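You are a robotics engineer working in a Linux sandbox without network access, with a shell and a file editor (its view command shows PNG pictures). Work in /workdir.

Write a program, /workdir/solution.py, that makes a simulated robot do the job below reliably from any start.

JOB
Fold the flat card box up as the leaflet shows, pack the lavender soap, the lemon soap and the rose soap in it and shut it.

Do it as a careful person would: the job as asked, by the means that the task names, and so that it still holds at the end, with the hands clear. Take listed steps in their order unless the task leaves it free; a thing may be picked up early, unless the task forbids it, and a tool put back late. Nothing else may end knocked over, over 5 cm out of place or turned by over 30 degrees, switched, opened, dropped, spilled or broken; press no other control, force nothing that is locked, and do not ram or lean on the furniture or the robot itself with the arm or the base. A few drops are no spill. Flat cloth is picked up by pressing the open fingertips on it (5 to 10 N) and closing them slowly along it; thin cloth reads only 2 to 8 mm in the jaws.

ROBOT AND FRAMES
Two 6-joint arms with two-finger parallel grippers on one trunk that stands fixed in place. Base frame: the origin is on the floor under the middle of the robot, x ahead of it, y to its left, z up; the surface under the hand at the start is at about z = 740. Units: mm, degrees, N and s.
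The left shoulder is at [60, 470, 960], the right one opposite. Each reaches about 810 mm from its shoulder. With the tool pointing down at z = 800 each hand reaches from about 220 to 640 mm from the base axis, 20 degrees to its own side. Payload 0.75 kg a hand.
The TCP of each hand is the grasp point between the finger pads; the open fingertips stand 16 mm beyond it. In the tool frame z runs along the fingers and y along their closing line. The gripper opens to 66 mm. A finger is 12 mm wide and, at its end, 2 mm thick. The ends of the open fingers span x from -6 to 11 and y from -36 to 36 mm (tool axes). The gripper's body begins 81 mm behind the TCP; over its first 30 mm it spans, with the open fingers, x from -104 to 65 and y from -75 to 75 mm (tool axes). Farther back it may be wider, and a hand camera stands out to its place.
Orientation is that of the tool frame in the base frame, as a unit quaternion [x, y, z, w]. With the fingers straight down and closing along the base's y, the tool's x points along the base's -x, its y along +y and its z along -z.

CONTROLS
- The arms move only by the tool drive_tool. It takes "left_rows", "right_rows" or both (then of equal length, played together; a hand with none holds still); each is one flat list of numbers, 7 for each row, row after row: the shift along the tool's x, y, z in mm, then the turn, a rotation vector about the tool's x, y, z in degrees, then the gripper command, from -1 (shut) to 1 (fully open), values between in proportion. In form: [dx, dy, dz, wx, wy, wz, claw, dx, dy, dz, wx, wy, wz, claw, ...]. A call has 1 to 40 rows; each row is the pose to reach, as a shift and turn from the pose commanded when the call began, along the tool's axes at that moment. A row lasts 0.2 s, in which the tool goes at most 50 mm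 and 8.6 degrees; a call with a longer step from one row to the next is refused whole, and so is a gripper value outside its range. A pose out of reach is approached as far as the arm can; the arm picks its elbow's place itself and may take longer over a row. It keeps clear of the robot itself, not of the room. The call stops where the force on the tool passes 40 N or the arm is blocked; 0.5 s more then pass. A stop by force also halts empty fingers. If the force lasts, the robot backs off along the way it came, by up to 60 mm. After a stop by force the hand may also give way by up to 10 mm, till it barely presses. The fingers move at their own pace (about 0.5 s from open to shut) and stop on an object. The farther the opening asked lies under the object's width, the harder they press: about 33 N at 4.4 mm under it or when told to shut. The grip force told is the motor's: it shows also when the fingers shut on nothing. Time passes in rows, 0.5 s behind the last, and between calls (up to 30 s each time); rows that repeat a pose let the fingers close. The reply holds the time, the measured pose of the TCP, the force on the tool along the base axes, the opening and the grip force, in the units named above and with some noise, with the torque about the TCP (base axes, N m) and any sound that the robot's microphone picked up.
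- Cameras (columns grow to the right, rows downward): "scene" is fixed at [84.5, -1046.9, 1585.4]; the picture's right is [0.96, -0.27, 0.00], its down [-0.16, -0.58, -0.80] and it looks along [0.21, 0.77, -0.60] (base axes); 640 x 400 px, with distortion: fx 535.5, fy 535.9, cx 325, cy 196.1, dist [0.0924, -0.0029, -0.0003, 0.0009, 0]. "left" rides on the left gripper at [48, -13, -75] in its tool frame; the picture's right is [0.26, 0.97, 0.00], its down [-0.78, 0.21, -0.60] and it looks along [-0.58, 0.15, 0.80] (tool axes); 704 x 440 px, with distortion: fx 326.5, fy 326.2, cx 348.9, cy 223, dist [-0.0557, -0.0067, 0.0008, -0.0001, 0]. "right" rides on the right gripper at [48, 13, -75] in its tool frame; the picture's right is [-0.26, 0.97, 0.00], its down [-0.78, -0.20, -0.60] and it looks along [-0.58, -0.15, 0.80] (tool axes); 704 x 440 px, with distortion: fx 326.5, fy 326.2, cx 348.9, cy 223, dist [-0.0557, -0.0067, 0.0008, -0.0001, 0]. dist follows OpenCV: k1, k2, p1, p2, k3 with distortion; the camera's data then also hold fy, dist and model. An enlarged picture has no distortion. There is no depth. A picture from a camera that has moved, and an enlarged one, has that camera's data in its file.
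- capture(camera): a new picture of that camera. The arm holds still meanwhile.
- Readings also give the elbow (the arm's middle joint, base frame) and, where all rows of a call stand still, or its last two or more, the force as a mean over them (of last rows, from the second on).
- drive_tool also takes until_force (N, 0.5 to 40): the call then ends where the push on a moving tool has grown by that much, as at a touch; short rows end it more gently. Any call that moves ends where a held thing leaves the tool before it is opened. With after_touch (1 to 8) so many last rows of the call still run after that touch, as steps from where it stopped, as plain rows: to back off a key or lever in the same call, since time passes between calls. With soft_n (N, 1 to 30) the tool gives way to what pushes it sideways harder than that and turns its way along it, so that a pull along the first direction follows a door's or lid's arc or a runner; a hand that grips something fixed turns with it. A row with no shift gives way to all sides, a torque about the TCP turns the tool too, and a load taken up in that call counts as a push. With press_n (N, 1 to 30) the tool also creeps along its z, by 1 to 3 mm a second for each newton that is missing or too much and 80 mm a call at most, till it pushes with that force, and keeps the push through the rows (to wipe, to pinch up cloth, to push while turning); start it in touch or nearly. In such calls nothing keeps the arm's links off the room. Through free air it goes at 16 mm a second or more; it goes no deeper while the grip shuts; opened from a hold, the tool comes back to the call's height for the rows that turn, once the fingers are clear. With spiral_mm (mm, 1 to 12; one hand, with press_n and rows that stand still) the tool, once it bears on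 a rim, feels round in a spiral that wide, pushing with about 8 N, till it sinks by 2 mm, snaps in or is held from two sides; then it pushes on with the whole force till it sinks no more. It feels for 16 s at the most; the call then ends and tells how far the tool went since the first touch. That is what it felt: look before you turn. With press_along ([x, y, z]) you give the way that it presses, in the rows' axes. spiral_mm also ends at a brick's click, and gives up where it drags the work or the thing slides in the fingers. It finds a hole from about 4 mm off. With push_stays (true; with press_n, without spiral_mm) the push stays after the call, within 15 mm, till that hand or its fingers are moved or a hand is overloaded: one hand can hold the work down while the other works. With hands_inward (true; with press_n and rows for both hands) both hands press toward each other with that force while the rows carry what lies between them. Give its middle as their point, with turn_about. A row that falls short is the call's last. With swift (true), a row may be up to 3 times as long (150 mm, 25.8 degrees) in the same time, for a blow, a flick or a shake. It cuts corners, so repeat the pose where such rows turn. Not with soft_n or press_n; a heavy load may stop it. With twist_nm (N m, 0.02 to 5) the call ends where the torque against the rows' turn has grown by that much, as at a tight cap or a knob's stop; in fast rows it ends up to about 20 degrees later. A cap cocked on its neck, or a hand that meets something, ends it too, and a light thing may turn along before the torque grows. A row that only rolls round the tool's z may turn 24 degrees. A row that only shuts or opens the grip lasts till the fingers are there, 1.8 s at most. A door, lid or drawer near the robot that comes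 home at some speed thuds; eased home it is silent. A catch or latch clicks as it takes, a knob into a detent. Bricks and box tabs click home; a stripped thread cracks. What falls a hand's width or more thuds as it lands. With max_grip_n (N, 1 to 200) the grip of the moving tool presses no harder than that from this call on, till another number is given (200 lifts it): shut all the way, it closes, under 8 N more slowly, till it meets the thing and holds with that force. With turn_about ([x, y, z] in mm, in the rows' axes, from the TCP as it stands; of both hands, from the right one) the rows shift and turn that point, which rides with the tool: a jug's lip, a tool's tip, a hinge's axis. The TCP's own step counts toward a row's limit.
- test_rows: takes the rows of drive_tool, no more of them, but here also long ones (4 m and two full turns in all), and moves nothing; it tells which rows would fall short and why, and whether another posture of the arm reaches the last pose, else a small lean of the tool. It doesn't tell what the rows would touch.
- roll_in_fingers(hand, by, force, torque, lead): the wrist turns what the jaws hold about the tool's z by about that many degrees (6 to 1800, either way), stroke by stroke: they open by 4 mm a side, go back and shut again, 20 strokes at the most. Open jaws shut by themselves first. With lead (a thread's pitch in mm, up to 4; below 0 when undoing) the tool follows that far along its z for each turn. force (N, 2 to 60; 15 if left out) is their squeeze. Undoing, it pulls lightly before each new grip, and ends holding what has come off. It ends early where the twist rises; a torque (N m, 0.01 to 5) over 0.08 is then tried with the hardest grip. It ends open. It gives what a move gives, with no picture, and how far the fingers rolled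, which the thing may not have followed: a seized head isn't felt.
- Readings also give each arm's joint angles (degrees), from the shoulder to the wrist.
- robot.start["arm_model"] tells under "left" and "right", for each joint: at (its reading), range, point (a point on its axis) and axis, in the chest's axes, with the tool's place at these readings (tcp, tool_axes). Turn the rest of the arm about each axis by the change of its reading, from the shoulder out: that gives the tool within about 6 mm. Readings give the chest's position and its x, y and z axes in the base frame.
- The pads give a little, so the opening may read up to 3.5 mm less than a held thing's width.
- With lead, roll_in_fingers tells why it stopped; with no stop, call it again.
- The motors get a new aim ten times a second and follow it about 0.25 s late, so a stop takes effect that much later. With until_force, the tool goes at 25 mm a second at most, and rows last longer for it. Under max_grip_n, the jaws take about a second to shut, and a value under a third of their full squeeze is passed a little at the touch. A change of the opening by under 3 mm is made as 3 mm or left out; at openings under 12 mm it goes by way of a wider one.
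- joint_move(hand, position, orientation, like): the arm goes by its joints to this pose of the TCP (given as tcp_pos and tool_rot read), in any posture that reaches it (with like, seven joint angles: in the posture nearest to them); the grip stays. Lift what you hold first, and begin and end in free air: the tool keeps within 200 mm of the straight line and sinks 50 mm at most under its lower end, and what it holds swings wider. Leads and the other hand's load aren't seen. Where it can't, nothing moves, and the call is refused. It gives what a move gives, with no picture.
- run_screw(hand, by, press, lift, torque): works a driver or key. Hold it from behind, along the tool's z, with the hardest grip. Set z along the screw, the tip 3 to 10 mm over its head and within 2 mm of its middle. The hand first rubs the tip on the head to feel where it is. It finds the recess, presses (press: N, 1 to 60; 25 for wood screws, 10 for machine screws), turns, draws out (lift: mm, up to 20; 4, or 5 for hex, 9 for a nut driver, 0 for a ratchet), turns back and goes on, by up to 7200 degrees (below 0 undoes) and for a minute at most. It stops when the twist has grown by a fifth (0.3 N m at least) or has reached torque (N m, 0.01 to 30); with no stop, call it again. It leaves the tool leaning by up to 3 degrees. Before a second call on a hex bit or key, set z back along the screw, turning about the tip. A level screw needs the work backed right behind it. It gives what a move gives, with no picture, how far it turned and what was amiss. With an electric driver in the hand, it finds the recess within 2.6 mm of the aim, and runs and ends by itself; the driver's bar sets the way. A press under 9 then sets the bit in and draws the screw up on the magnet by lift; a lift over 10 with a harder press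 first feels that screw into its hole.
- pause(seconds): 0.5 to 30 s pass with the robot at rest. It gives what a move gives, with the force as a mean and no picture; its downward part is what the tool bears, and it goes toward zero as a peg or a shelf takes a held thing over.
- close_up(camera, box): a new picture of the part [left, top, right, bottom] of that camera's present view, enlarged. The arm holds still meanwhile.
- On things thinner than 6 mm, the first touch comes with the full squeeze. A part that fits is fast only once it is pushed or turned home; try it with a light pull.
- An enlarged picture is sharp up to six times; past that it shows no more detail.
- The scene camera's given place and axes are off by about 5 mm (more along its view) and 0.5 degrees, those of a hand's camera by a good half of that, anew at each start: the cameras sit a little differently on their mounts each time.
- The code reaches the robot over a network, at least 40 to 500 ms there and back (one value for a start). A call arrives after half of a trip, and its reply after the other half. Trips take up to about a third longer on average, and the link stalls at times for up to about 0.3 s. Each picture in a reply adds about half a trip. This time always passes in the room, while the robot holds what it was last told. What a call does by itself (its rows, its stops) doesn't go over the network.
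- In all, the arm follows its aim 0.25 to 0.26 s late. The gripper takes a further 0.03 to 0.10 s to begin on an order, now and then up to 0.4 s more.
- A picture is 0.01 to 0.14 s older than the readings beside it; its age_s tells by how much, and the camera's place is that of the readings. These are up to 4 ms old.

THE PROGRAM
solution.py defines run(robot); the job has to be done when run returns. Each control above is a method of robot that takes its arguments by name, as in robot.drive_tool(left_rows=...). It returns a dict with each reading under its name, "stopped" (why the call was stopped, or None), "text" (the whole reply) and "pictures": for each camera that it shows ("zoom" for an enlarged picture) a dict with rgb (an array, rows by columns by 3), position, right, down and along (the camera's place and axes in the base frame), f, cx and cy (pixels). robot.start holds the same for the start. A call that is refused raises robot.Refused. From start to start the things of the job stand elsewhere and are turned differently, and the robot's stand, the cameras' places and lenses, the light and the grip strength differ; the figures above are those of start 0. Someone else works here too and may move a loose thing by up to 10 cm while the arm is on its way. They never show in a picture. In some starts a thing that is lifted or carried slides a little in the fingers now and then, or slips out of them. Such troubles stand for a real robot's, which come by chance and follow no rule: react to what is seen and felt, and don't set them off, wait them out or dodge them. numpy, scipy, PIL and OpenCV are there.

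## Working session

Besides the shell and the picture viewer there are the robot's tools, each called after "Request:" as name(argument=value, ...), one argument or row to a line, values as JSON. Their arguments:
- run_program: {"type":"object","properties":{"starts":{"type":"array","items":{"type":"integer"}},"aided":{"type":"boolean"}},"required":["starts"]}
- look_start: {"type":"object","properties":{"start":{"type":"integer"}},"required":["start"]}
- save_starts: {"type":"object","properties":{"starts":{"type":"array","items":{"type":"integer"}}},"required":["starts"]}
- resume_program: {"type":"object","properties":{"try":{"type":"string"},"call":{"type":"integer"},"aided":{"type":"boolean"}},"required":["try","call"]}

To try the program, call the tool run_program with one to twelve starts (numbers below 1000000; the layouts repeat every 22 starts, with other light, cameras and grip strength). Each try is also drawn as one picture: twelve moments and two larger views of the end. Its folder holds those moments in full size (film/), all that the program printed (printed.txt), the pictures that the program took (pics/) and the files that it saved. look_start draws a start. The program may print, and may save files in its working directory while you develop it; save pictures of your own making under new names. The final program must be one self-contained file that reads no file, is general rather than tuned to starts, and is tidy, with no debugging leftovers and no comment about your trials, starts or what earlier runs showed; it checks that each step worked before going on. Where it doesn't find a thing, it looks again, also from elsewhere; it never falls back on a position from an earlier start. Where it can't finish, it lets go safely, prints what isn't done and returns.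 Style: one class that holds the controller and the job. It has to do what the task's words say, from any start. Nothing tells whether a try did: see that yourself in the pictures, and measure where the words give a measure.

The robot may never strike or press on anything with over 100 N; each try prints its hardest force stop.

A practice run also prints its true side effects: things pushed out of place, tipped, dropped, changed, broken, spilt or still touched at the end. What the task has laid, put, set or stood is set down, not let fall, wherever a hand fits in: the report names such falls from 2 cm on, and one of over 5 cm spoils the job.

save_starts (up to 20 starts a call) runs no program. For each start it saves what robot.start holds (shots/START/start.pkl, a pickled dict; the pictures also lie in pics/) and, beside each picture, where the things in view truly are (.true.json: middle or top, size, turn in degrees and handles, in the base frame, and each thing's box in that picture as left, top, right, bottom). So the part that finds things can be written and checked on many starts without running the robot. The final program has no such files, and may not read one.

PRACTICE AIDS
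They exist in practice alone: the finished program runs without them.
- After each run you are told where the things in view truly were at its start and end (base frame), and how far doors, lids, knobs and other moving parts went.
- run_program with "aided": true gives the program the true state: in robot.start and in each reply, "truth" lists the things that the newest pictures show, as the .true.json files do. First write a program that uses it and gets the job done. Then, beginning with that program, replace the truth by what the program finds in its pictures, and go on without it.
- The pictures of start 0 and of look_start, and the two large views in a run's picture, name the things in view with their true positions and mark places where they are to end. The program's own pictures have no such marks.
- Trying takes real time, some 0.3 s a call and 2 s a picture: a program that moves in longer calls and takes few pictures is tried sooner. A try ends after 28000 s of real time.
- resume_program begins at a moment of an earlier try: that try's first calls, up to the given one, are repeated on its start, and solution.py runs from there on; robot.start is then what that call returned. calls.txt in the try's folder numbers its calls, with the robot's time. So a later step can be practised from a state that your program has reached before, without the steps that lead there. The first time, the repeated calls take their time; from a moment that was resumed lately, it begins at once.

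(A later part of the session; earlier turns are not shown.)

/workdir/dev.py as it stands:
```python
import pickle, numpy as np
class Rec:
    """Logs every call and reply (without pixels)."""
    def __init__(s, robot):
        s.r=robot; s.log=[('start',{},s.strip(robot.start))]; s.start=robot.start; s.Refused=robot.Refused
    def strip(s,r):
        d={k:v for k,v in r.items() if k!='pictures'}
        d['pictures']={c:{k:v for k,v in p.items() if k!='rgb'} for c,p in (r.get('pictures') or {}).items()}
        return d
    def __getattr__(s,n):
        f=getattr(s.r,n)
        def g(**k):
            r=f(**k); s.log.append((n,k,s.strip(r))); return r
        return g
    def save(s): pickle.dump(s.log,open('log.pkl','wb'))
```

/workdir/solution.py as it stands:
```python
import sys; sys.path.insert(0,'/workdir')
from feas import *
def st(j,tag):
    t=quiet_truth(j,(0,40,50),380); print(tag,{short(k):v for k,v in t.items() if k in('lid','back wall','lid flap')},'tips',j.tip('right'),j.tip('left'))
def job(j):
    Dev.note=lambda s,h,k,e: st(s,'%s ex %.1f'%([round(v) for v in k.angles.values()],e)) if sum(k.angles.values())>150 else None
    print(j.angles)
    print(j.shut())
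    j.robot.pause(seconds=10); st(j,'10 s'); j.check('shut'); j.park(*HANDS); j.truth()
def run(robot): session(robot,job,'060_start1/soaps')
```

```bash
cd /workdir; cat src/4_plan.py src/5_fold.py
```

```text
    # ------------------------------------------------------------------ choosing how to do a step

    def postures(self, hand, poses, gaps, forces, panels=None, tips=6):
        """For poses in the base frame: the joints' true and commanded angles, and the margin that they leave."""
        q = self.ik(hand, poses)
        margin = self.ease(q)
        commanded, good = q.copy(), margin > 0
        gaps, forces = np.broadcast_to(gaps, margin.shape), np.broadcast_to(forces, margin.shape + (3,))
        commanded[good] += self.yielding(hand, q[good], forces[good])
        margin[good] = np.min([margin[good], self.ease(commanded[good]) + 15, self.off_robot(hand, commanded[good]),
                               self.clearance(hand, q[good], gaps[good], panels, tips)], axis=0)
        return q, commanded, margin

    def card_room(self, box, **angles):
        """How far the card keeps from the robot's plate and from the things on the table."""
        points = self.rim(self.panel_frames(box, **angles))
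        above = np.maximum(points[:, 2] - PLATE_TOP, PLATE_BOTTOM - points[:, 2] + box[2, 3] - TABLE + 4)
        plate = np.maximum(points[:, 0] - PLATE_FRONT, 4 * above)
        beside = np.where(points[:, 2] < box[2, 3] + 40, self.lookup(self.room, points), self.lookup(self.tall, points))
        return min(plate.min(), beside.min() + 8)

    def presses(self, hand, box, spots, count, tilt=50):
        """Random poses within reach, the steepest first, in which shut fingers press on spots of the box's floor."""
        uniform, tries = self.random.uniform, 8 * count
        points = apply(box, [(x, y, CARD) for x, y in spots])[self.random.integers(len(spots), size=tries)]
        outward = heading(points - SHOULDER[hand])
        sway = uniform(-1, 1, tries) * uniform(60, 180, tries)
        poses = tip_at(points, pointing(outward + sway, uniform(0, tilt, tries), sway + uniform(-180, 180, tries)))
        poses = poses[self.ease(self.ik(hand, poses)) > 8][:count]
        return poses[poses[:, 2, 2].argsort()]

    @staticmethod
    def bracing(force, pinch, tip=0.):
        """The force with which one hand holds the card against the other's."""
        return np.multiply(force, [-1, -1, 0]) * (.9 if tip else .6) - (0 if tip else 18 if pinch else 22) * UP

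    def holds(self, hand, box, spots, keys, moving):
        """Poses in which a hand may hold the card down during keys: poses, margins, true and commanded spheres."""
        poses = self.presses(hand, box, spots, 400) if spots else box @ self.wall_grips()
        if box is self.box and hand in self.holding and self.pinching[hand] != bool(spots) and (not spots or min(
                np.linalg.norm(apply(inv(box) @ self.holding[hand], TIP)[:2] - spots, axis=1)) < 22):
            poses = np.concatenate([[self.holding[hand]], poses])
        force = box[:3, :3] @ self.bracing(max((key.force for key in keys), key=np.linalg.norm), not spots)
        q, commanded, margin = self.postures(hand, poses, 0 if spots else 36, force, self.panel_frames(box),
                                             10 if spots else 14)
        for key in keys[::3]:
            panels = {name: frame for name, frame in self.panel_frames(box, **key.angles).items() if name in moving}
            good = margin > 0
            margin[good] = np.minimum(margin[good], self.clearance(hand, q[good], 0, panels, 10))
        good = margin > 0
        return (inv(box) @ poses[good], margin[good], self.spheres(hand, q[good], 0)[0],
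                self.spheres(hand, commanded[good], OPEN)[0])

    def best_plan(self, box, step, enough=10.):
        """The first way of doing a step that leaves enough margin, or else the widest."""
        best, options = Plan(0., None, None, None, False), step.options
        card = min(self.card_room(box, **key.angles) for key in options[0][0][::2])
        still = {name: frame for name, frame in self.panel_frames(box).items() if name not in step.moving}
        poses, gaps, forces = (np.array([[key[i] for key in keys] for keys, _ in options]) for i in range(3))
        for hand in sorted(HANDS, key=lambda hand: hand in self.holding) if card > 0 else ():
            reached = np.flatnonzero(self.ease(self.ik(hand, box @ poses)).min(1) > best.margin)
            q, commanded, margins = self.postures(hand, box @ poses[reached], gaps[reached],
                                                  forces[reached] @ box[:3, :3].T, still)
            margins, known = np.minimum(margins.min(1), min(card, enough)), {}
            for i in np.argsort(-margins, kind='stable')[:40]:
                keys, spots = options[reached[i]]
                held = [key for key in keys if key.held]
                if margins[i] <= best.margin:
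                    break
                if str(spots) not in known:
                    known[str(spots)] = self.holds(OTHER[hand], box, spots, held, step.moving)
                holds, room, true, pressed = known[str(spots)]
                own, forced = self.spheres(hand, q[i], gaps[reached[i]])[0], self.spheres(hand, commanded[i], OPEN)[0]
                live = np.arange(len(holds))
                room = np.minimum(room, margins[i])
                for k in np.roll(range(len(held)), 6)[::2]:
                    room[live] = np.min([room[live], self.between(true[live], own[k]) - 6,
                                         self.between(pressed[live], forced[k], links_only=True)], axis=0)
                    live = live[room[live] > best.margin]
                if len(live):
                    pick = live[room[live].argmax()]
                    best = Plan(room[pick], hand, keys, holds[pick], not spots)
            if best.margin >= enough:
                break
        return best

    # ------------------------------------------------------------------ working on the card

    def press(self, hand, pose, force=22.):
        """Sets shut fingers down in a pose given in the box's frame, and presses."""
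        pose = self.box @ pose
        self.travel(hand, Way(shift(0, 0, 25) @ pose, 0))
        self.move({hand: [Way(shift(0, 0, 3) @ pose, 0)]})
        self.move({hand: [Way(pose, 0, -2 * UP), Way(pose, 0, -force * UP)]}, speed=15)
        self.holding[hand], self.pinching[hand] = pose, False

    def pinch(self, hand, pose):
        """Takes an upright wall from above, in a pose given in the box's frame."""
        pose = self.box @ pose
        self.travel(hand, Way(shift(0, 0, 50) @ pose, 36))
        self.move({hand: [Way(pose, 36), Way(pose, 0), Way(pose, 0)]}, max_grip_n=200)
        self.holding[hand], self.pinching[hand] = pose, True

    def let_go(self, *hands):
        """Takes hands that hold the card off it."""
        for hand in hands or HANDS:
            if self.holding.pop(hand, None) is not None:
                pose, (gap, rise) = self.tool(hand), (30, 50) if self.pinching[hand] else (0, 25)
                self.move({hand: [Way(pose, 0), Way(pose, gap), Way(shift(0, 0, rise) @ pose, gap)]})

    def touch_floor(self, hand):
        """The joints' readings with the fingertips resting on the box's floor."""
        poses = self.presses(hand, self.box, [(30, 0), (30, 50), (-30, 50)], 400, tilt=35)
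        margin = self.postures(hand, poses, 0, np.zeros(3), tips=10)[2] - 200 * poses[:, 2, 2]
        self.press(hand, inv(self.box) @ poses[margin.argmax()], force=6)
        joints = self.joints[hand]
        self.let_go()
        self.park(hand)
        return joints

    def follow(self, hand, keys, limit=8.):
        """Takes a hand through keys while the other braces the card; returns the lag at each tracked key."""
        other, turn, extra, lags, pending, braces = OTHER[hand], self.box[:3, :3], 0., [], [], []
        for key, following in zip(keys, keys[1:] + [None]):
            if not key.speed:
                self.read(self.robot.pause(seconds=4))
                continue
            if not key.held and other in self.holding:
                self.let_go(other)
                self.park(other)
            track = np.zeros(3) if key.track is None else turn @ key.track
            pending.append(Way(self.box @ key.pose, key.gap, turn @ key.force + extra * track))
            if other in self.holding:
                pivot = self.box @ shift(0, np.sign(key.tip) * PANELS['front wall'].hinge[1], 0)
                braces.append(Way(pivot @ rx(-key.tip) @ inv(pivot) @ self.holding[other], 0,
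                                  self.bracing(pending[-1].force, self.pinching[other], key.tip)))
            if key.track is None and following and (following.speed, following.squeeze) == (key.speed, key.squeeze):
                continue
            self.move({hand: pending, other: braces} if braces else {hand: pending}, key.speed, max_grip_n=key.squeeze)
            self.angles.update(key.angles)
            if key.track is not None:
                q, tip = self.wanted(hand), apply(pending[-1].pose, TIP)
                give = (apply(self.fk(hand, q + self.yielding(hand, q, track)), TIP) - tip) @ track
                lags.append((tip - apply(self.tool(hand), TIP)) @ track)
                extra = np.clip(extra + .8 * lags[-1] / give, -limit / 4, limit)
            self.note(hand, key, extra)
            pending, braces = [], []
        return lags

    def note(self, hand, key, extra):
        pass

    def perform(self, plan, look=True):
        other = OTHER[plan.hand]
        self.let_go(plan.hand)
        if other not in self.holding or abs(self.holding[other] - self.box @ plan.hold).max() > .01:
            self.let_go(other)
            if min(self.apart(other, np.array([self.wanted(other), self.ik(other, self.box @ plan.hold)]), OPEN)) < 60:
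                self.park(*HANDS if self.tool(other)[2, 3] > self.tool(plan.hand)[2, 3] else [plan.hand])
            (self.pinch if plan.pinch else self.press)(other, plan.hold)
        if look:
            self.look(plan.hand)
        self.travel(plan.hand, Way(self.box @ plan.keys[0].pose, plan.keys[0].gap))
        return self.follow(plan.hand, plan.keys)

    def view_from(self, hand, points, judge=None, **limits):
        """Takes a free hand to where its camera sees points well, and takes a picture."""
        q, share = self.viewpoints(hand, points, **limits)
        if not len(q):
            raise Trouble('there is no place to look from')
        merit = share - np.linalg.norm((q - self.wanted(hand)) * [2, 2, 1.5, 1, 1, 1], axis=1) / 1200
        if judge:
            merit += judge((self.fk(hand, q) @ self.mount[hand])[:, :3, 3])
        self.travel(hand, Way(self.fk(hand, q[merit.argmax()]), OPEN))
        return self.capture(hand)

    def locate(self, view, hinge=None):
        """Corrects the box's pose, and one hinge's angle, from a view; returns the number of samples that agree."""
        leeway, guesses = [15, 15, .3, .1, .1, 4], [{}]
        if hinge:
            guesses = [{hinge: max(0, self.angles[hinge] + more)} for more in (0, -10, 10, -20, -32, -48, -70, -180)]
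        fits = [self.fit_card([view], self.box, leeway, guess, (10, 6, 4, 3)) for guess in guesses]
        self.angles.update(max(fits, key=lambda fit: fit[2])[1])
        found = self.find_card([view], heading(self.box[:3, 0]) + np.arange(-30, 31, 3))[0]
        fits += [self.fit_card([view], box, leeway, {hinge: self.angles[hinge]} if hinge else {})
                 for box in (self.box, found)]
        box, angles, agreeing = max(fits, key=lambda fit: fit[2])
        self.box = shift(*box[:2, 3], self.box[2, 3]) @ rz(heading(box[:3, 0]))
        self.angles.update(angles)
        return agreeing

    def look(self, hand, hinge=None):
        """Looks at the card with a free hand; a wall is seen from within, so that its edge stands against the table."""
        def from_within(eyes):
            local = apply(inv(self.panel_frames()[hinge]), eyes) - [LENGTH[hinge], 0, 0]
            return -np.maximum(abs(heading(local[:, ::2]) - 28) - 14, 0) / 40

        points = self.outer_rim()
        if hinge:
            own = np.isin(RIM_PANEL, [NAMES.index(name) for name in CHAINS.get(hinge, [hinge])])
            points = np.vstack([points[::2], *(self.rim(self.panel_frames(**{hinge: angle}))[own][::5]
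                                               for angle in (0, self.angles[hinge]))])
        return self.locate(self.view_from(hand, points, hinge and from_within), hinge)

    # ------------------------------------------------------------------ the ways of folding

    def crease(self, name):
        """A panel's hinge in the box's frame."""
        return self.panel_frames(np.eye(4))[PANELS[name].parent] @ LINK[name]

    def round_crease(self, name, along, flip, gap, entry, lean, sway):
        """A maker of keys that put the outer fingertip on the outermost panel of those on a level hinge.

        A key is given by that panel's slope and the distance from its own hinge. At a flat panel the tool
        is square to the edge and leans by entry; as it rises the tool takes on the given lean and sway."""
        hinge, chain = self.crease(name), CHAINS.get(name, {name: 1})

        def bent(slope):
            elastic = min(slope / sum(chain.values()), ELASTIC)
            angles = {part: elastic * weight for part, weight in chain.items()}
            return {**angles, name: slope - sum(angles.values()) + elastic}

        def key(slope, radius, push=0., fold=0., speed=60., tracked=False, panel=None, tip=0.):
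            share = np.clip((slope - 28) / 70, 0, 1)
            frame = self.panel_frames(np.eye(4), **bent(slope))[list(chain)[-1]]
            orientation = hinge @ rx(share * sway) @ pointing(180, entry + share * (lean - entry), flip)
            finger = np.sign(orientation[:3, 1] @ hinge[:3, 0])
            return Key(tip_at(apply(frame, [radius, along, -CARD / 2]), orientation, gap, finger), gap,
                       frame[:3, :3] @ [-push, 0, fold], speed, bent(slope if panel is None else panel),
                       frame[:3, 2] if tracked else None, tip=tip)
        return key

    def wall_options(self, name, top, rest, push, fold, tip=0.):
        """Ways to raise a wall by the far edge of its outermost panel, up to a slope.

        The fingertip has to get under a flat panel's edge. Either the other hand tips the box by a wall
        for that, or the panel is first lifted by friction till its crease sets a little."""
        chain, options = CHAINS.get(name, [name]), []
        now, length = sum(self.angles[part] for part in chain), sum(LENGTH[part] for part in chain)
        pace, slack, depth = 14 + length / 7, 950 / length, 6 + length / 27
        edge = INNER_EDGE if name == 'front wall' else LENGTH[list(chain)[-1]]
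        reach = EXTENT[NAMES.index(list(chain)[-1]), 1, 1] - 13
        for (lean, sway), along, flip, gap in product(((6, 0), (6, 20), (6, -20), (28, 0), (24, 20), (24, -20)),
                                                      (0, -reach, reach, -22, 22), (90, -90), (40., 62.)[bool(tip):]):
            key = self.round_crease(name, along, flip, gap, 18 if tip else 6, lean, sway)
            against = [key(0, edge + 6, 0, -3, 30), key(0, edge, push / 4, -4, 20), key(0, edge, push, -5, 20),
                       key(0, edge, push, -1, 20), key(6, edge, push, fold * .4, pace)]
            if tip and now < 45:
                above = key(now + 4 * slack, edge + 20, panel=now)
                keys = [above, above._replace(tip=tip), key(slack / 4, edge + 14, tip=tip),
                        key(slack / 4, edge, speed=25., tip=tip), key(slack / 4, edge, push, speed=25., tip=tip),
                        key(slack, edge, push, fold / 2, pace, tip=tip / 2)]
            else:
                keys = [key(now + slack / 2, edge + 40, panel=now), key(max(now - slack, 4), edge + 12, panel=now)]
                if now < 5:
                    keys += [*against, *(key(26 * k, edge, push, fold * more, pace) for k, more in
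                                         ((.5, .7), (.75, .9), (1, 1), (.65, .3), (.3, -.2))),
                             key(8, edge + 10, speed=30.)]
                keys += against if now < 45 else [key(now - slack, edge - 4, panel=now)]
            if now < 45:
                keys += [key(14, edge - depth / 8, push, fold * .7, pace, True),
                         key(34, edge - depth / 4, push * .9, fold, pace, True),
                         key(54, edge - depth / 2, push * .65, fold, pace, True)]
            keys += [key(slope, edge - depth, 0, fold, 2 * pace, True) for slope in (*np.linspace(max(now, 76), top, 4), top)]
            keys += [key(top, edge - depth, 0, fold, 0), *(key(slope, edge - depth) for slope in np.linspace(top, rest, 4)[1:]),
                     key(rest - slack, edge - depth, panel=rest), key(rest - slack, edge + 40, panel=rest)]
            line = apply(self.crease(name), [(x, along * .8, 0) for x in range(-150, -40, 20)])[:, :2]
            options.append((keys, None if tip else [tuple(spot) for spot in line.round()]))
        return options

    def twist_options(self, name, top, rest, spot, headings, holds):
        """Ways to pinch a panel at a spot and to turn it with the wrist.

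        The tool comes from one of the headings in the panel's plane, on the side that lies higher.
        top and rest give the hinges' angles at the end of the fold and once the card has sprung back."""
        upper = np.sign(self.crease(name)[2, 1] + .1)
        now, options = {part: self.angles[part] for part in top}, []

        def stages(a, b, count):
            return [{part: a[part] + t * (b[part] - a[part]) for part in a} for t in np.linspace(0, 1, count)]

        for head, flip in product(headings, (90, -90)):
            grip = tip_at([spot[0], upper * spot[1], 0], rz(upper * head) @ ry(-90) @ rz(flip))

            def key(angles, gap=0., back=0., speed=60.):
                return Key(self.panel_frames(np.eye(4), **angles)[name] @ grip @ shift(0, 0, -back), gap,
                           np.zeros(3), speed, angles)

            wide = 34 if 'ear' in name else 50
            options.append(([key(now, wide, 40), key(now, wide), *map(key, stages(now, top, 9)), key(top, speed=0),
                             *map(key, stages(top, rest, 4)[1:]), key(rest, wide - 12), key(rest, wide - 12, 40)], holds))
        return options

    def roll_options(self):
        """Ways to roll the wall top and the inner wall over with the leading finger, and to pinch them home."""
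        hinge, options, chain = self.crease('front wall'), [], CHAINS['front wall']
        for along, flip, sway in product((0, -40, 40), (90, -90), (0, -20, 20, -35, 35)):
            orientation = hinge @ rx(sway) @ pointing(180, 0, flip)
            inner = -np.sign(orientation[:3, 1] @ hinge[:3, 0])

            def rolling(angles, radius, fold=0., pull=0., off=0., gap=46.):
                frame = self.panel_frames(np.eye(4), **dict(zip(chain, angles)))['inner wall']
                return Key(tip_at(apply(frame, [radius, along, -CARD / 2 - off]), orientation, gap, inner), gap,
                           frame[:3, :3] @ [pull, 0, fold], 40., dict(zip(chain, angles)),
                           frame[:3, 2] if fold > 4 else None)

            def straddling(gap, height, press=0., speed=25.):
                return Key(tip_at(apply(hinge, [-3.5 - gap / 2 - max(0, gap - 20) / 2.4, along, height]), orientation,
                                  gap, inner), gap, -press * UP, speed, dict.fromkeys(chain, 90))

            now = [self.angles[name] for name in chain]
            keys = [rolling(now, 70, off=45), rolling(now, 25, off=40), rolling((70, 8, 6), 18, 2, off=18),
                    rolling((90, 10, 8), 15, 4, off=5), rolling((90, 40, 12), 17, 8), rolling((87, 70, 13), 17, 9, -2),
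                    rolling((85, 94, 14), 17, 10, -2), rolling((88, 92, 22), 30, 7, 3, gap=42.),
                    rolling((88, 90, 45), 36, 6, 4, gap=40.), straddling(38, 12, 7), straddling(38, 2, 9),
                    straddling(36, 5), straddling(20, 5), straddling(0, 5), straddling(0, 5, speed=0),
                    straddling(20, 5, speed=20.), straddling(20, 80, speed=60.)]
            options.append((keys, FLOOR_SPOTS))
        return options

    def lid_options(self):
        """Ways to swing the lid over with the shut fingers behind it, and to press it down."""
        hinge, first, options = self.crease('back wall'), self.angles['back wall'], []
        now = first + self.angles['lid']
        for sway, along, flip in product((0, 20, -20, 35, -35), (0, 30, -30), (90, -90)):
            def bent(slope):
                wall = min(90, first + .77 * (slope - now))
                return {'back wall': wall, 'lid': slope - wall}

            def key(slope, radius, lean=45., fold=0., push=0., panel=None):
                frame = self.panel_frames(np.eye(4), **bent(slope))['lid']
                return Key(tip_at(apply(frame, [radius, along, -CARD / 2]), hinge @ rx(sway) @ pointing(180, lean, flip)),
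                           0, frame[:3, :3] @ [-push, 0, fold], 50. if slope <= 120 else 30., bent(panel or slope),
                           frame[:3, 2] if fold else None, held=slope <= 104)

            under = max(now - 9, 2.5)
            keys = [key(now + 4, 235, panel=now), key(under, 205, panel=now), key(under, 174, panel=now),
                    key(now + 4, 171, push=2), key(now + 16, 170, fold=1, push=2),
                    key(max(now + 24, 48), 168, fold=1.4, push=1.5),
                    *(key(slope, radius, 45, fold, 1) for slope, radius, fold in
                      ((70, 166, 1.5), (88, 158, 2), (104, 145, 2), (120, 130, 2))),
                    *(key(slope, 122, lean, fold) for slope, lean, fold in
                      ((132, 42, 1.6), (144, 38, 1.6), (155, 34, 1.6), (163, 30, 1.6), (171, 30, 2.5), (177, 30, 4), (182, 30, 6)))]
            keys += [keys[-1]._replace(speed=0), key(175, 122, 30, panel=180), key(150, 122, 30, panel=180)]
            options.append((keys, None))
        return options
```

```bash
cd /workdir; cat src/6_move.py src/7_pack.py src/8_shut.py
```

```text
    # ------------------------------------------------------------------ moving the box

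    def wall_grips(self):
        """Poses, in the box's frame, in which the jaws take an upright wall from above."""
        spots = {name: (25, 0) for name in ('side+', 'side-') if abs(self.angles[name] - 90) < 20}
        if self.angles['inner wall'] > 80:
            spots = {'front wall': (18, 3.5), **spots}
        return np.array([tip_at(apply(self.crease(name) @ ry(-self.angles[name]), [height, along, inward]),
                                self.crease(name) @ ry(90 - self.angles[name]) @ rx(sway) @ pointing(180, 0, flip))
                         for (name, (height, inward)), sway, along, flip in product(
                             spots.items(), (0, -18, 18, -36, 36), (0, -35, 35, -60, 60), (90, -90))])

    def way_to(self, goal):
        """A hand and its pose on the card that can take the box to a goal: by a wall, or else by pressing."""
        boxes, best = [blend(self.box, goal, t) for t in np.linspace(0, 1, 5)], (3., None, None)
        if min(map(self.card_room, boxes[1:])) < min(5, self.card_room(self.box)):
            return None
        grips = self.wall_grips()
        for hand in HANDS:
            poses = grips if len(grips) else inv(self.box) @ self.presses(hand, self.box, [(0, 0)], 200, tilt=20)
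            if len(poses):
                margin = np.min([self.postures(hand, box @ poses, 36 * bool(len(grips)), np.zeros(3),
                                               self.panel_frames(box), 14)[2] for box in boxes], axis=0).clip(max=10)
                best = max(best, (margin.max(), hand, poses[margin.argmax()]), key=lambda way: way[0])
        return best[1:] if best[1] else None

    def carry(self, hand, grip, goal):
        """Takes the box to a new place by one of its walls."""
        self.pinch(hand, grip)
        self.move({hand: [Way(shift(0, 0, 2) @ blend(self.box, goal, t) @ grip, 0) for t in np.linspace(0, 1, 5)]
                   + [Way(goal @ grip, 0)]}, speed=70, turn=15)
        self.box = goal
        self.let_go()

    def drag(self, hand, hold, wanted, force):
        """Presses the fingertips on a thing and shifts it; returns how far they got."""
        self.press(hand, hold, force)
        start, pull = apply(self.tool(hand), TIP), np.zeros(3)
        for attempt in range(4):
            lag = (start + wanted - apply(self.tool(hand), TIP)) * [1, 1, 0]
            if np.linalg.norm(lag) < 5:
                break
            pull += .3 * force * unit(lag) if attempt == 0 else .15 * lag.clip(-12, 12)
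            self.move({hand: [Way(shift(*wanted) @ self.box @ hold, 0, pull - force * UP)]}, speed=40)
        moved = (apply(self.tool(hand), TIP) - start) * [1, 1, 0]
        self.let_go()
        return moved

    def slide(self, hand, hold, goal):
        """Pushes the flat blank to a new place."""
        self.box = shift(*self.drag(hand, hold, (goal - self.box)[:3, 3], 12.)) @ self.box

    def places(self):
        """Poses that the box might be given, those that suit both arms first."""
        now = heading(self.box[:3, 0])
        turns = now + np.arange(-48, 49, 12) if len(self.wall_grips()) else [now]
        found = np.array(list(product(range(250, 470, 15), range(-240, 121, 20), turns)), float)
        effort = (np.linalg.norm((found - [350, -20, 0]) * [1, 1, 2.5], axis=1)
                  + np.linalg.norm((found - [*self.box[:2, 3], now]) * [1, 1, 2.5], axis=1) / 2)
        return (shift(x, y, self.box[2, 3]) @ rz(turn) for x, y, turn in found[effort.argsort()])

    def arrange(self, planner, step):
        """Plans a step, and first moves the box if the step cannot be done where it lies."""
        for _ in range(3):
            plan = planner(self.box, step)
            if plan.margin > 3:
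                return plan
            found, tried = [], 0
            for goal in self.places():
                if self.card_room(goal) > 12:
                    margin, tried = planner(goal, step).margin, tried + 1
                    if margin > 4 and (way := self.way_to(goal)):
                        found.append((margin, goal, way))
                    if found and found[-1][0] >= 10 or len(found) > 12 or tried > 400:
                        break
            if not found:
                break
            _, goal, (hand, pose) = max(found, key=lambda option: option[0])
            self.let_go()
            self.park(OTHER[hand])
            (self.carry if len(self.wall_grips()) else self.slide)(hand, pose, goal)
            self.look(hand)
        raise Trouble('there is no place for the box where the hands can work on it')

    # ------------------------------------------------------------------ the soaps

    def soap_scores(self, view, name, poses):
        """How well a view shows a soap whose top lies in these poses: by its outline and its ends' hue."""
        light = np.log(view.rgb + 4)

        def colours(points):
            pixels = np.round(self.project(view.lens, view.pose, apply(poses, points))).astype(int)
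            return light[pixels[..., 1].clip(0, len(light) - 1), pixels[..., 0].clip(0, light.shape[1] - 1)]

        outline = np.array([(x, y, 0) for x in (-30, -15, 0, 15, 30) for y in (-23, 23)]
                           + [(x, y, 0) for x in (-37.5, 37.5) for y in (-15, 0, 15)])
        outward = np.trunc(outline / SOAP * 2)
        facing = apply(inv(poses), view.pose[:3, 3]) @ outward.T > abs(outline * outward).sum(1) + 15
        foot = outline - facing[..., None] * SOAP[2] * UP
        within = colours(foot + np.where(facing[..., None], 4 * UP - outward, -2.5 * outward))
        contrast = np.linalg.norm(within - colours(foot + 2.5 * outward), axis=-1)
        band = colours([(x, y, 0) for x in (-14, 0, 14) for y in (-18, -10, 10, 18)])
        white = np.sort(band, 1)[:, 6:].mean(1)
        score = np.tanh(contrast / .35).mean(1) * np.clip(2 - 6 * (white - np.sort(band, 1)[:, 2]).max(1), 0, 1)
        for side in (-1, 1):
            ends = colours([(side * x, y, 0) for x in (25, 29, 33) for y in (-17, 0, 17)]).mean(1) - white
            tint = ends[:, ::2] - ends[:, 1:2]
            score *= (np.clip((28 - abs((heading(tint) - HUES[name] + 180) % 360 - 180)) / 10, 0, 1)
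                      * np.clip(np.linalg.norm(tint, axis=1) / .02, 0, 1) * (ends[:, 1] > -.4))
        return score

    def find_soaps(self, view, base=BOARD):
        """The poses of the tops of the soaps that a view shows, if they lie so high above the table."""
        red, green, blue = np.moveaxis(view.rgb / (np.median(view.rgb[view.table], 0) if view.table.any() else 128), -1, 0)
        pale = (green > .85) & (red > 1.02 * green) & (blue > 1.04 * green)
        points = MAP.reshape(-1, 3) * [1, 1, 0] + (self.box[2, 3] + base + SOAP[2]) * UP
        points = points[(self.sample(pale, self.project(view.lens, view.pose, points)) > .5)
                        & (self.lookup(self.tall, points) > 0) & (self.lookup(self.room, points) > -70)]
        rough = np.tile(rz(np.arange(0, 180, 10)), (len(points), 1, 1))
        rough[:, :3, 3] = np.repeat(points, 18, 0)
        found, soaps = [], {}
        for name in HUES if len(points) else ():
            poses = rough
            for step in (2, 1, .5, 0):
                scores = self.soap_scores(view, name, poses)
                best = poses[scores.argmax()]
                poses = np.array([best @ shift(x, y, 0) @ rz(turn)
                                  for x, y, turn in product(np.arange(-2, 3) * step, repeat=3)])
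            found.append((scores.max(), name, best))
        for score, name, pose in sorted(found, key=lambda soap: -soap[0]):
            if score > .55 and all(np.linalg.norm((pose - other)[:3, 3]) > 35 for other in soaps.values()):
                soaps[name] = pose
        return soaps

    def see_soap(self, view, name):
        """Notes where a hand's view shows a soap, on the board or lower, and the others; tells whether it does."""
        soaps = self.find_soaps(view)
        if name in soaps:
            ring = apply(soaps[name], [(x, y, -SOAP[2]) for x, y in product((-30, 0, 30), (-33, 33))])
            if self.sample(view.table | view.card, self.project(view.lens, view.pose, ring)).mean() > .6:
                soaps[name] = self.find_soaps(view, CARD / 2).get(name, shift(0, 0, -BOARD) @ soaps[name])
        self.soaps.update({other: pose for other, pose in soaps.items() if other not in self.packed})
        return name in soaps

    def seek_soap(self, name):
        """Looks for a soap where it was last seen, then where the scene camera shows it, then all round."""
        def places():
            if name in self.soaps:
                yield self.soaps.pop(name)[:3, 3]
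            self.park(*HANDS)
            if pose := [pose for other, pose in self.find_soaps(self.capture('scene')).items() if other == name]:
                yield pose[0][:3, 3]
            yield from apply(self.box, [(x, y, 30) for y in (200, 0, 360) for x in (0, 170, -170)])

        for place in places():
            hand = self.nearest_hand(place)
            self.park(OTHER[hand])
            square = place + np.array([(x, y, 0) for x, y in product(range(-80, 81, 40), repeat=2)])
            if place[0] > PLATE_FRONT and self.see_soap(self.view_from(hand, square, near=190, far=280), name):
                return
        raise Trouble(f'the {name} soap is not to be seen')

    @staticmethod
    def nearest_hand(point):
        return min(HANDS, key=lambda hand: np.linalg.norm(point - SHOULDER[hand]))

    def grip_margins(self, hand, poses, gap, box, name):
        """The margins that poses at a soap leave, and those straight above them."""
        q, _, margin = self.postures(hand, np.array([poses, shift(0, 0, LIFT) @ poses]), gap, np.zeros(3),
                                     self.panel_frames(box), 10)
        centres, radii = self.spheres(hand, np.nan_to_num(q), gap)
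        for other in self.other_soaps(box, name):
            margin = np.minimum(margin, (self.off_soap(other, centres) - radii).min(-1))
        return margin.min(0)

    def other_soaps(self, box, name):
        return [pose for other, pose in self.soaps.items() if other != name] + [box @ p for p in self.packed.values()]

    def soap_room(self, top, box, name):
        """How far a soap in this pose would keep from the others."""
        outline = apply(top, [(x, y, -10) for x, y in product(np.linspace(-37, 37, 7), (-23, 0, 23))])
        return min([self.off_soap(other, outline).min() for other in self.other_soaps(box, name)], default=99)

    def soap_plan(self, box, name):
        """The steepest grip with which a hand can take a soap to a free slot of the box; its keys are the two poses."""
        top, best = self.soaps[name], (-np.inf, Plan(0., None, None, None, False))
        slots = [slot for slot in box @ SLOTS if self.soap_room(slot, box, name) > 15][:max(2 - len(self.packed), 1)]
        for hand in HANDS:
            taking = self.grip_margins(hand, top @ GRIPS, OPEN, box, name)
            for slot, turn in product(slots if taking.max() > 0 else (), (0, 180)):
                margin = np.minimum(taking, self.grip_margins(hand, slot @ rz(turn) @ GRIPS, SOAP[1] + 8, box, name))
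                merit = np.where(margin > 0, 10 * np.minimum(margin, 6) - GRIP_EFFORTS, -np.inf)
                i = merit.argmax()
                if merit[i] > best[0]:
                    best = merit[i], Plan(margin[i], hand, (GRIPS[i], rz(turn) @ GRIPS[i]), inv(box) @ slot, False)
        return best[1]

    def draw_soap(self, name):
        """Draws a soap with a fingertip to where it can be gripped from above; tells whether there was such a way."""
        top = self.soaps[name]
        hand, middle = self.nearest_hand(top[:3, 3]), top[:3, 3]
        outward = heading(middle - SHOULDER[hand])
        poses = np.array([tip_at(middle, pointing(outward + sway, tilt, roll)) for tilt, sway, roll in
                          product(range(0, 61, 6), (0, 20, -20, 40, -40, 120, -120), (90, -90))])
        for way, far in product((top[:3, 1], -top[:3, 1], -rz(outward)[:3, 0]), range(30, 260, 15)):
            steps = [shift(*way * far * t) for t in np.linspace(0, 1, 7)]
            if (self.grip_margins(hand, steps[-1] @ top @ GRIPS[:4], OPEN, self.box, name).max() > 12
                    and np.linalg.norm((middle + way * far - SHOULDER[hand])[:2]) < 570
                    and min(self.soap_room(step @ top, self.box, name) for step in steps) > 8):
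                margin = np.min([self.grip_margins(hand, step @ poses, 0, self.box, name) for step in steps], axis=0)
                if margin.max() > 3:
                    self.park(OTHER[hand])
                    moved = self.drag(hand, inv(self.box) @ poses[margin.clip(max=10).argmax()], way * far, 4.)
                    self.soaps[name] = shift(*moved) @ top
                    return True
        return False

    def pack(self, name):
        """Takes a soap and sets it down in the box, or makes ready for that."""
        self.let_go()
        self.seek_soap(name)
        top, gap = self.soaps[name], SOAP[1] - 10
        if (abs(apply(inv(self.box), top[:3, 3])[:2]) < 70).all():
            self.packed[name] = inv(self.box) @ self.soaps.pop(name)
            return
        steep = max(self.grip_margins(hand, top @ GRIPS[:4], OPEN, self.box, name).max() for hand in HANDS)
        if steep < 8 and self.soap_plan(self.box, name).margin <= 3 and self.draw_soap(name):
            return
        plan = self.arrange(self.soap_plan, name)
        hand, put = plan.hand, self.box @ plan.hold @ plan.keys[1]
        self.park(OTHER[hand])
        self.travel(hand, Way(shift(0, 0, LIFT) @ top @ plan.keys[0], OPEN))
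        if not self.see_soap(self.capture(hand), name):
            return
        seen = min((self.soaps[name] @ rz(turn) for turn in (0, 180)), key=lambda pose: abs(pose - top).sum())
        if np.linalg.norm(to_vector(inv(top) @ seen)) > 10:
            return
        take = seen @ plan.keys[0]
        self.move({hand: [Way(shift(0, 0, 30) @ take, OPEN), Way(take, OPEN)]})
        self.move({hand: [Way(take, gap)] * 4}, max_grip_n=200)
        if abs(self.reply[hand + '_opening'] - SOAP[1]) > 5:
            self.move({hand: [Way(take, OPEN), Way(shift(0, 0, LIFT) @ take, OPEN)]})
            raise Trouble(f'the {name} soap is not between the fingers')
        del self.soaps[name]
        self.move({hand: [Way(shift(0, 0, LIFT) @ take, gap)]})
        self.travel(hand, Way(shift(0, 0, LIFT) @ put, gap))
        if self.reply[hand + '_opening'] < SOAP[1] - 6:
            raise Trouble(f'the {name} soap has slipped out')
        self.move({hand: [Way(shift(0, 0, 8) @ put, gap)]})
        self.move({hand: [Way(put, gap), Way(put, gap, -4 * UP), Way(put, gap)]}, speed=15)
        self.move({hand: [Way(put, SOAP[1] + 8)] * 2 + [Way(shift(0, 0, LIFT) @ put, SOAP[1] + 8)]})
        self.packed[name] = plan.hold

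    # ------------------------------------------------------------------ shutting the lid

    def tuck_path(self, hand, box):
        """The best path, with its margin, on which a fingertip pushes the hanging flap in behind the front wall."""
        paths = np.array([[tip_at([along, y, z], HINGE['front wall'] @ rx(sway) @ pointing(180, lean, flip))
                           for y, z in ((135, 105), (104, 80), (77, 77), (80, 59), (112, 68), (135, 105))]
                          for lean, sway, along, flip in product((45, 52, 36), (0, 20, -20, 35, -35), (0, 30, -30), (90, -90))])
        panels = self.panel_frames(box, **{'back wall': 90, 'lid': 77, 'flap': 108})
        margins = self.postures(hand, box @ paths, 0, np.zeros(3), panels, 10)[2].min(1).clip(max=6)
        return margins.max(), paths[margins.argmax()]

    def lid_plan(self, box, step):
        plan = self.best_plan(box, step)
        return plan._replace(margin=min(plan.margin, 2 * self.tuck_path(OTHER[plan.hand], box)[0])) if plan.hand else plan

    def shut(self):
        """Swings the lid over with one hand, tucks the flap in with the other, and presses the lid home."""
        plan = self.arrange(self.lid_plan, Step(self.lid_options(), LID))
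        hand, other, lowering = plan.hand, OTHER[plan.hand], plan.keys[-6]
        self.perform(plan._replace(keys=plan.keys[:-6]))
        path, forward = self.box @ self.tuck_path(other, self.box)[1], self.box[:3, 1]
        self.travel(other, Way(path[0], 0))
        self.move({other: [Way(path[1], 0)]})
        self.note(hand, lowering, 0)
        self.move({other: [Way(path[2], 0, -2 * forward)]}, speed=20)
        self.note(hand, lowering, 0)
        self.move({other: [Way(path[3], 0, -2 * forward)],
                   hand: [Way(self.box @ lowering.pose, 0, self.box[:3, :3] @ lowering.force + forward)]}, speed=15)
        self.note(hand, lowering, 0)
        self.move({other: [Way(pose, 0) for pose in path[4:]]})
        self.note(hand, lowering, 0)
        return self.follow(hand, plan.keys[-5:])
```

```bash
cd /workdir; cat devj.py feas.py dry.py r.sh; cat runs/050_start1/solution.py
```

```text
from sol import *
import sol, pickle, time, traceback
from dev import Rec
np.set_printoptions(precision=1,suppress=True,linewidth=200)
def short(k): return ''.join(w[0] for w in k.split())
TRUE={'side+':'left side','side-':'right side','front ear+':'left front ear','front ear-':'right front ear','back ear+':'left back ear','back ear-':'right back ear','front wall':'front wall','wall top':'wall top','inner wall':'inner wall','back wall':'back wall','lid':'lid','wing+':'left lid wing','wing-':'right lid wing','flap':'lid flap'}
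class Dev(BoxPacker):
    calls=0
    def n(s): return s.calls+len(s.robot.log)-1
    def check(s,name):
        d={k:v for k,v in s.__dict__.items() if k not in('robot','reply')}; d['calls']=s.n(); pickle.dump(d,open(f'{name}.pkl','wb')); print('checkpoint',name,'call',s.n(),'t',s.reply['time_s'])
    @classmethod
    def restore(c,robot,f):
        s=c.__new__(c); s.__dict__.update(pickle.load(open('/workdir/runs/'+f+'.pkl','rb'))); s.robot=robot; s.reply=robot.start; [s.__dict__.setdefault(k,{}) for k in('soaps','packed')]; s.__dict__.setdefault('pinching',dict.fromkeys(HANDS,False)); s.__dict__.setdefault('unsure',set()); s.scene0=s.__dict__.get('scene0'); return s
    def show(s,r,tag=''):
        t={x['name'].replace('flat card box','').strip():x for x in r.get('truth',[])}; b=t.get('',{})
        s.true={k:v['now'] for k,v in t.items() if 'now' in v}
        if t: print('  truth',tag,b.get('centre'),b.get('yaw'),b.get('tilt'),{short(k):round(v) for k,v in s.true.items() if abs(v)>.9})
        return t
    def zoom(s,p=(0,0,30),w=450,tag=''):
        cam=s.scene0; C=s.camera_pose(cam); P=apply(s.box,p); u=s.project(s.lens(cam),C,P); r=w/2/apply(inv(C),P)[2]*cam['f']; u=np.clip(u,[r,r*.62],[640-r,400-r*.62])
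        return s.show(s.robot.close_up(camera='scene',box=[int(u[0]-r),int(u[1]-r*.62),int(u[0]+r),int(u[1]+r*.62)]),tag)
    def adopt(s):
        for k,v in TRUE.items():
            if v in s.true: s.angles[k]=s.true[v]
    def pose(s): return np.r_[s.box[:3,3],heading(s.box[:3,0])]
    def tip(s,h,tip=TIP): return apply(inv(s.box)@s.tool(h),tip)
    def read(s,r):
        BoxPacker.read(s,r)
        odd=[k for k in r if not k.startswith(('left_','right_','chest','time','text','pictures','stopped','truth','arm_model')) and 'allow a turn' not in k and 'stops so far' not in k]
        if r['stopped'] or odd: print('  !',r['time_s'],r['stopped'],{k:r[k] for k in odd})
    def savemap(s):
        im=np.zeros(MAP.shape[:2]+(3,),np.uint8); im[s.room>0]=(90,160,90); im[s.tall<0]=255; im[s.footprint(s.box)]=(130,180,220); cv2.imwrite('map.png',cv2.resize(im[::-1,::-1],None,fx=2,fy=2,interpolation=0))
def session(robot,f,ck=None):
    robot=Rec(robot); t0=time.time()
    if ck: j=Dev.restore(robot,ck)
    else: j=Dev(robot); j.scene0={k:v for k,v in robot.start['pictures']['scene'].items() if k!='rgb'}
    try: f(j)
    except Exception: print(traceback.format_exc()[-700:])
    finally: robot.save(); print('end t',j.reply['time_s'],'real',round(time.time()-t0))
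def note(s,hand,key,extra):
    d=apply(inv(s.box)@s.tool(hand),TIP)-apply(key.pose,TIP)
    print('   ',{k[:7]:round(v) for k,v in key.angles.items()},'err',d,'extra %.1f'%extra,'F',np.array(s.reply[hand+'_contact_force'])@s.box[:3,:3],'hold',apply(inv(s.box)@s.tool(OTHER[hand]),TIP))
    if getattr(s,'watch',None) and key.angles and int(list(key.angles.values())[0]) in s.watch[2]: s.zoom(*s.watch[:2])
Dev.note=note
def upright(j,h,x,y):
    p=apply(j.box,[x,y,CARD]); return inv(j.box)@tip_at(p,pointing(heading(p-SHOULDER[h]),0,0))
def descr(j,p):
    print('plan',round(p.margin,1),p.hand,'hold',apply(p.hold,TIP),'tilt %.0f'%np.degrees(np.arccos(-p.hold[2,2])),'q',j.ik(p.hand,j.box@p.keys[len(p.keys)//2].pose),j.ik(OTHER[p.hand],j.box@p.hold))
def why(j,box,keys,moving):
    poses,gaps,forces=(np.array(c) for c in list(zip(*keys))[:3]); still={n:f for n,f in j.panel_frames(box).items() if n not in moving}
    for h in HANDS:
        q=j.ik(h,box@poses); c=q+j.yielding(h,q,forces@box[:3,:3].T); I=lambda a:np.nan_to_num(a,nan=-99).round().astype(int)
        print(h,'ease',I(j.ease(q)),'\n  robot',I(np.minimum(j.off_robot(h,q),j.off_robot(h,c))),'\n  env',I(j.clearance(h,q,gaps,None,6)),'\n  panels',I(j.clearance(h,q,gaps,still,6)),q[4])
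def near_zoom(s,hand,P,w=90):
    lens,size=s.optics[hand]; u=s.project(lens,s.tool(hand)@s.mount[hand],P); u=np.clip(u,[w,w*.62],[size[0]-w,size[1]-w*.62])
    return s.show(s.robot.close_up(camera=hand,box=[int(u[0]-w),int(u[1]-w*.62),int(u[0]+w),int(u[1]+w*.62)]))
Dev.near_zoom=near_zoom
def ang(s,name):
    r=s.robot.close_up(camera='scene',box=s.zbox(apply(s.panel_frames()[name],[20,0,0]),260))
    t={x['name'].replace('flat card box','').strip():x for x in r.get('truth',[])}; return t.get(TRUE[name],{}).get('now'),t.get('',{}).get('tilt')
def zbox(s,P,w):
    cam=s.scene0; C=s.camera_pose(cam); u=s.project(s.lens(cam),C,P); r=w/2/apply(inv(C),P)[2]*cam['f']; u=np.clip(u,[r,r*.62],[640-r,400-r*.62]); return [int(u[0]-r),int(u[1]-r*.62),int(u[0]+r),int(u[1]+r*.62)]
Dev.ang=ang; Dev.zbox=zbox
def truth(s,tag='',p=(0,0,30),w=520):
    t=s.zoom(p,w,tag); print('   model',s.pose(),{short(k)+k[-1]:round(v) for k,v in s.angles.items() if abs(v)>.9},'t',s.reply['time_s']); return t
Dev.truth=truth

def brief(s,hand,key,extra):
    if key.track is None: return
    d=apply(inv(s.box)@s.tool(hand),TIP)-apply(key.pose,TIP)
    print(' %d:%.0f/%.0f/%.0f'%(list(key.angles.values())[-1],-d@key.track,extra,np.linalg.norm(s.reply[hand+'_contact_force'])),end='')
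Dev.brief=brief; Dev.full=note; Dev.note=brief
_carry,_slide=Dev.carry,Dev.slide
def carry(s,h,g,goal): print('carry',h,goal[:2,3],heading(goal[:3,0])); _carry(s,h,g,goal)
def slide(s,h,g,goal): print('slide',h,goal[:2,3]); _slide(s,h,g,goal); print(' slid to',s.pose())
Dev.carry,Dev.slide=carry,slide
_drag=Dev.drag
def drag(s,h,hold,w,f): r=_drag(s,h,hold,w,f); print('drag',h,w,'->',r,'tilt %.0f'%np.degrees(np.arccos(-hold[2,2]))); return r
Dev.drag=drag
def soaps(s,p=(60,150,30),w=700):
    import sys
    so=sys.stdout; sys.stdout=open('/dev/null','w'); t=s.zoom(p,w); sys.stdout=so
    print('   true',{k.split()[0]:(v['centre'],v['yaw'],v.get('tilt')) for k,v in t.items() if 'soap' in k},'\n   seen',{k:np.r_[v[:3,3],heading(v[:3,0])] for k,v in {**s.soaps,**{k:s.box@v for k,v in s.packed.items()}}.items()},'t',s.reply['time_s'])
Dev.soaps_truth=soaps
def quiet_truth(s,p=(0,60,40),w=400):
    import sys
    so=sys.stdout; sys.stdout=open('/dev/null','w'); s.zoom(p,w); sys.stdout=so; return s.true
def tr(s,names,**k):
    t=quiet_truth(s,**k); return [t.get(TRUE[n]) for n in names]
Dev.tr=tr
def verbose(names,p=(0,60,40),w=400):
    def nt(s,hand,key,extra):
        d=apply(inv(s.box)@s.tool(hand),TIP)-apply(key.pose,TIP)
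        print('   ',[round(v) for k,v in key.angles.items()],'err',d,'ex %.1f'%extra,'F %.0f'%np.linalg.norm(s.reply[hand+'_contact_force']),'gap',s.reply[hand+'_opening'],s.tr(names,p=p,w=w))
    Dev.note=nt
from devj import *
class R: start={}
def fixmap(j):
    hull=np.zeros(j.room.shape,np.uint8); cv2.fillConvexPoly(hull,cv2.convexHull(np.argwhere(j.room>0)[:,::-1].astype(np.int32)),1)
    j.room=distance_map(~((j.room>0)|((hull>0)&(MAP[...,0]<PLATE_FRONT+15)))); j.tall=distance_map((j.tall<0)&(MAP[...,0]-MAP[...,1]>400)); return j
def load(s):
    j=Dev.restore(R(),f'027_start{s}/cal'); j.holding={}; return fixmap(j)
def fmap(j,f,yaws,xs=range(400,299,-15),ys=range(-150,-226,-15)):
    for x in xs:
        row=[]
        for yaw in yaws:
            t=''
            for y in ys:
                box=shift(x,y,j.box[2,3])@rz(yaw)
                if j.card_room(box)<8: t+=' #'; continue
                m=f(box); t+=' .' if m<=0 else '%2d'%min(m,9)
            row.append(t)
        yield f'{x:4d}'+' |'.join(row)
def fam(n): return [n,n.replace('side','front ear'),n.replace('side','back ear')]
FRONT=['front wall','wall top','inner wall']; LID=['back wall','lid','wing+','wing-','flap']; EARS=['front ear+','front ear-','back ear+','back ear-']
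def steps(j):
    yield 'side+',j.side_options('side+',140),fam('side+'); j.angles['side+']=90
    yield 'side-',j.side_options('side-',140),fam('side-'); j.angles['side-']=90
    for n in EARS: yield n,j.twist_options(n,153,90,33,15),[n,"side"+n[-1]]; j.angles[n]=90
    yield 'front',j.chain_options('front wall',100.8,8,34,(-76,-25,0,25,76)),FRONT; j.angles['front wall']=58
    yield 'roll',j.roll_options(),FRONT+EARS[:2]; j.angles.update(dict.fromkeys(FRONT,90))
    yield 'lid',j.chain_options('back wall',270.1,6,42,(-55,0,55)),LID
def work(a):
    s,k,yaws=a; j=load(s)
    for i,(n,o,mv) in enumerate(steps(j)):
        if i==k: t=time.time(); m=j.best_plan(j.box,Step(o,mv)).margin; return f'{s} {n} here {m:.0f} {time.time()-t:.2f}s\n'+'\n'.join(fmap(j,lambda b:j.best_plan(b,Step(o,mv)).margin,yaws))
if __name__=='__main__':
    import multiprocessing as mp,sys
    with mp.Pool() as p:
        for t in p.map(work,[(s,int(k),(-45,-35,-25,-15,-5,5) if s!=4 else (-30,-15,0,15)) for s in map(int,sys.argv[1].split(',')) for k in sys.argv[2].split(',')]): print(t)
"""Runs solution.py against a kinematic stand-in, to catch errors before a real try."""
import sys,runpy,os; sys.path.insert(0,'/workdir')
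import devj; from devj import *
class Fake:
    Refused=Exception
    def __init__(s): s.start={'time_s':0}; s.t=0; s.j=None
    def reply(s):
        r={'time_s':round(s.t,1),'stopped':None,'pictures':{}}
        for h in HANDS:
            q=s.j.aim[h]; M=s.j.fk(h,q); r[h+'_joint angles']=list(np.insert(q,2,0)); r[h+'_tcp_pos']=M[:3,3]; r[h+'_tool_rot']=Rotation.from_matrix(M[:3,:3]).as_quat(); r[h+'_contact_force']=[0,0,0]; r[h+'_opening']=max(s.j.gap[h],2.5); r[h+'_grip_force']=0
        r['text']=''; return r
    def drive_tool(s,**k): s.t+=.6+.2*max(len(k.get(h+'_rows',[])) for h in HANDS)/7; return s.reply()
    def joint_move(s,**k): return s.reply()
    def pause(s,seconds): s.t+=seconds; return s.reply()
    def close_up(s,**k): return {}
    def capture(s,**k): return {}
f=Fake(); old=Dev.restore.__func__
def restore(c,robot,ck):
    f.j=old(c,robot,ck); f.j.dry=True; return f.j
Dev.restore=classmethod(restore); Dev.look=lambda s,*a,**k:(None,0); Dev.true=__import__("collections").defaultdict(float); Dev.adopt=lambda s:None; Dev.zoom=lambda *a,**k:{}; Dev.check=lambda s,n:None; Dev.note=lambda *a:None; Dev.near_zoom=lambda *a,**k:None
Dev.pack=lambda s,n:s.packed.update({n:np.eye(4)})
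os.chdir('/tmp'); runpy.run_path('/workdir/solution.py')['run'](f)
#!/bin/bash
# r.sh cols width pattern slice : sheet of the newest run's pictures
d=${D:-$(ls -d /workdir/runs/* | tail -1)}; cd /workdir; python3 -c "
from tools import *
fs=sorted(glob.glob('$d/pics/*${3:-zoom}*.png'))[${4:-:}]
sheet(fs,'s',${1:-4},${2:-440})"
import sys; sys.path.insert(0,'/workdir')
from feas import *
def do(j,o,mv,look=True):
    p=j.arrange(Step(o,mv)); descr(j,p); 
    if DBG: p=p._replace(keys=[k._replace(speed=k.speed and k.speed+i*.01) for i,k in enumerate(p.keys)])
    j.perform(p,look=look); print(); return p
DBG=1
def seat(self):
    out=[]; hinge=self.crease('front wall')
    for sway,flip in product((0,-15,15,-30,30),(90,-90)):
        o=hinge@rx(sway)@pointing(180,0,flip)
        def key(z,gap,f=0,sq=200,speed=20.): return Key(tip_at(apply(hinge,[-3.5,0,z]),o),gap,-f*UP,speed,{'sq':sq,'f':f},None,sq)
        out.append(([key(80,30),key(12,30,speed=60),key(12,0),key(12,0,0,20),key(12,0,0,14),key(12,0,0,10),key(12,0,8,10),key(11,0,14,10),key(10,0,18,10),key(10,0,10,7),key(10,0,0,7),key(10,20),key(80,20,speed=60)],FLOOR_SPOTS))
    return out
def job(j):
    verbose(FRONT+EARS[:2]+['side+','side-'])
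    do(j,seat(j),FRONT+EARS[:2],False); j.truth(); j.adopt(); j.check('roll')
def run(robot): session(robot,job,'048_start1/roll')
```

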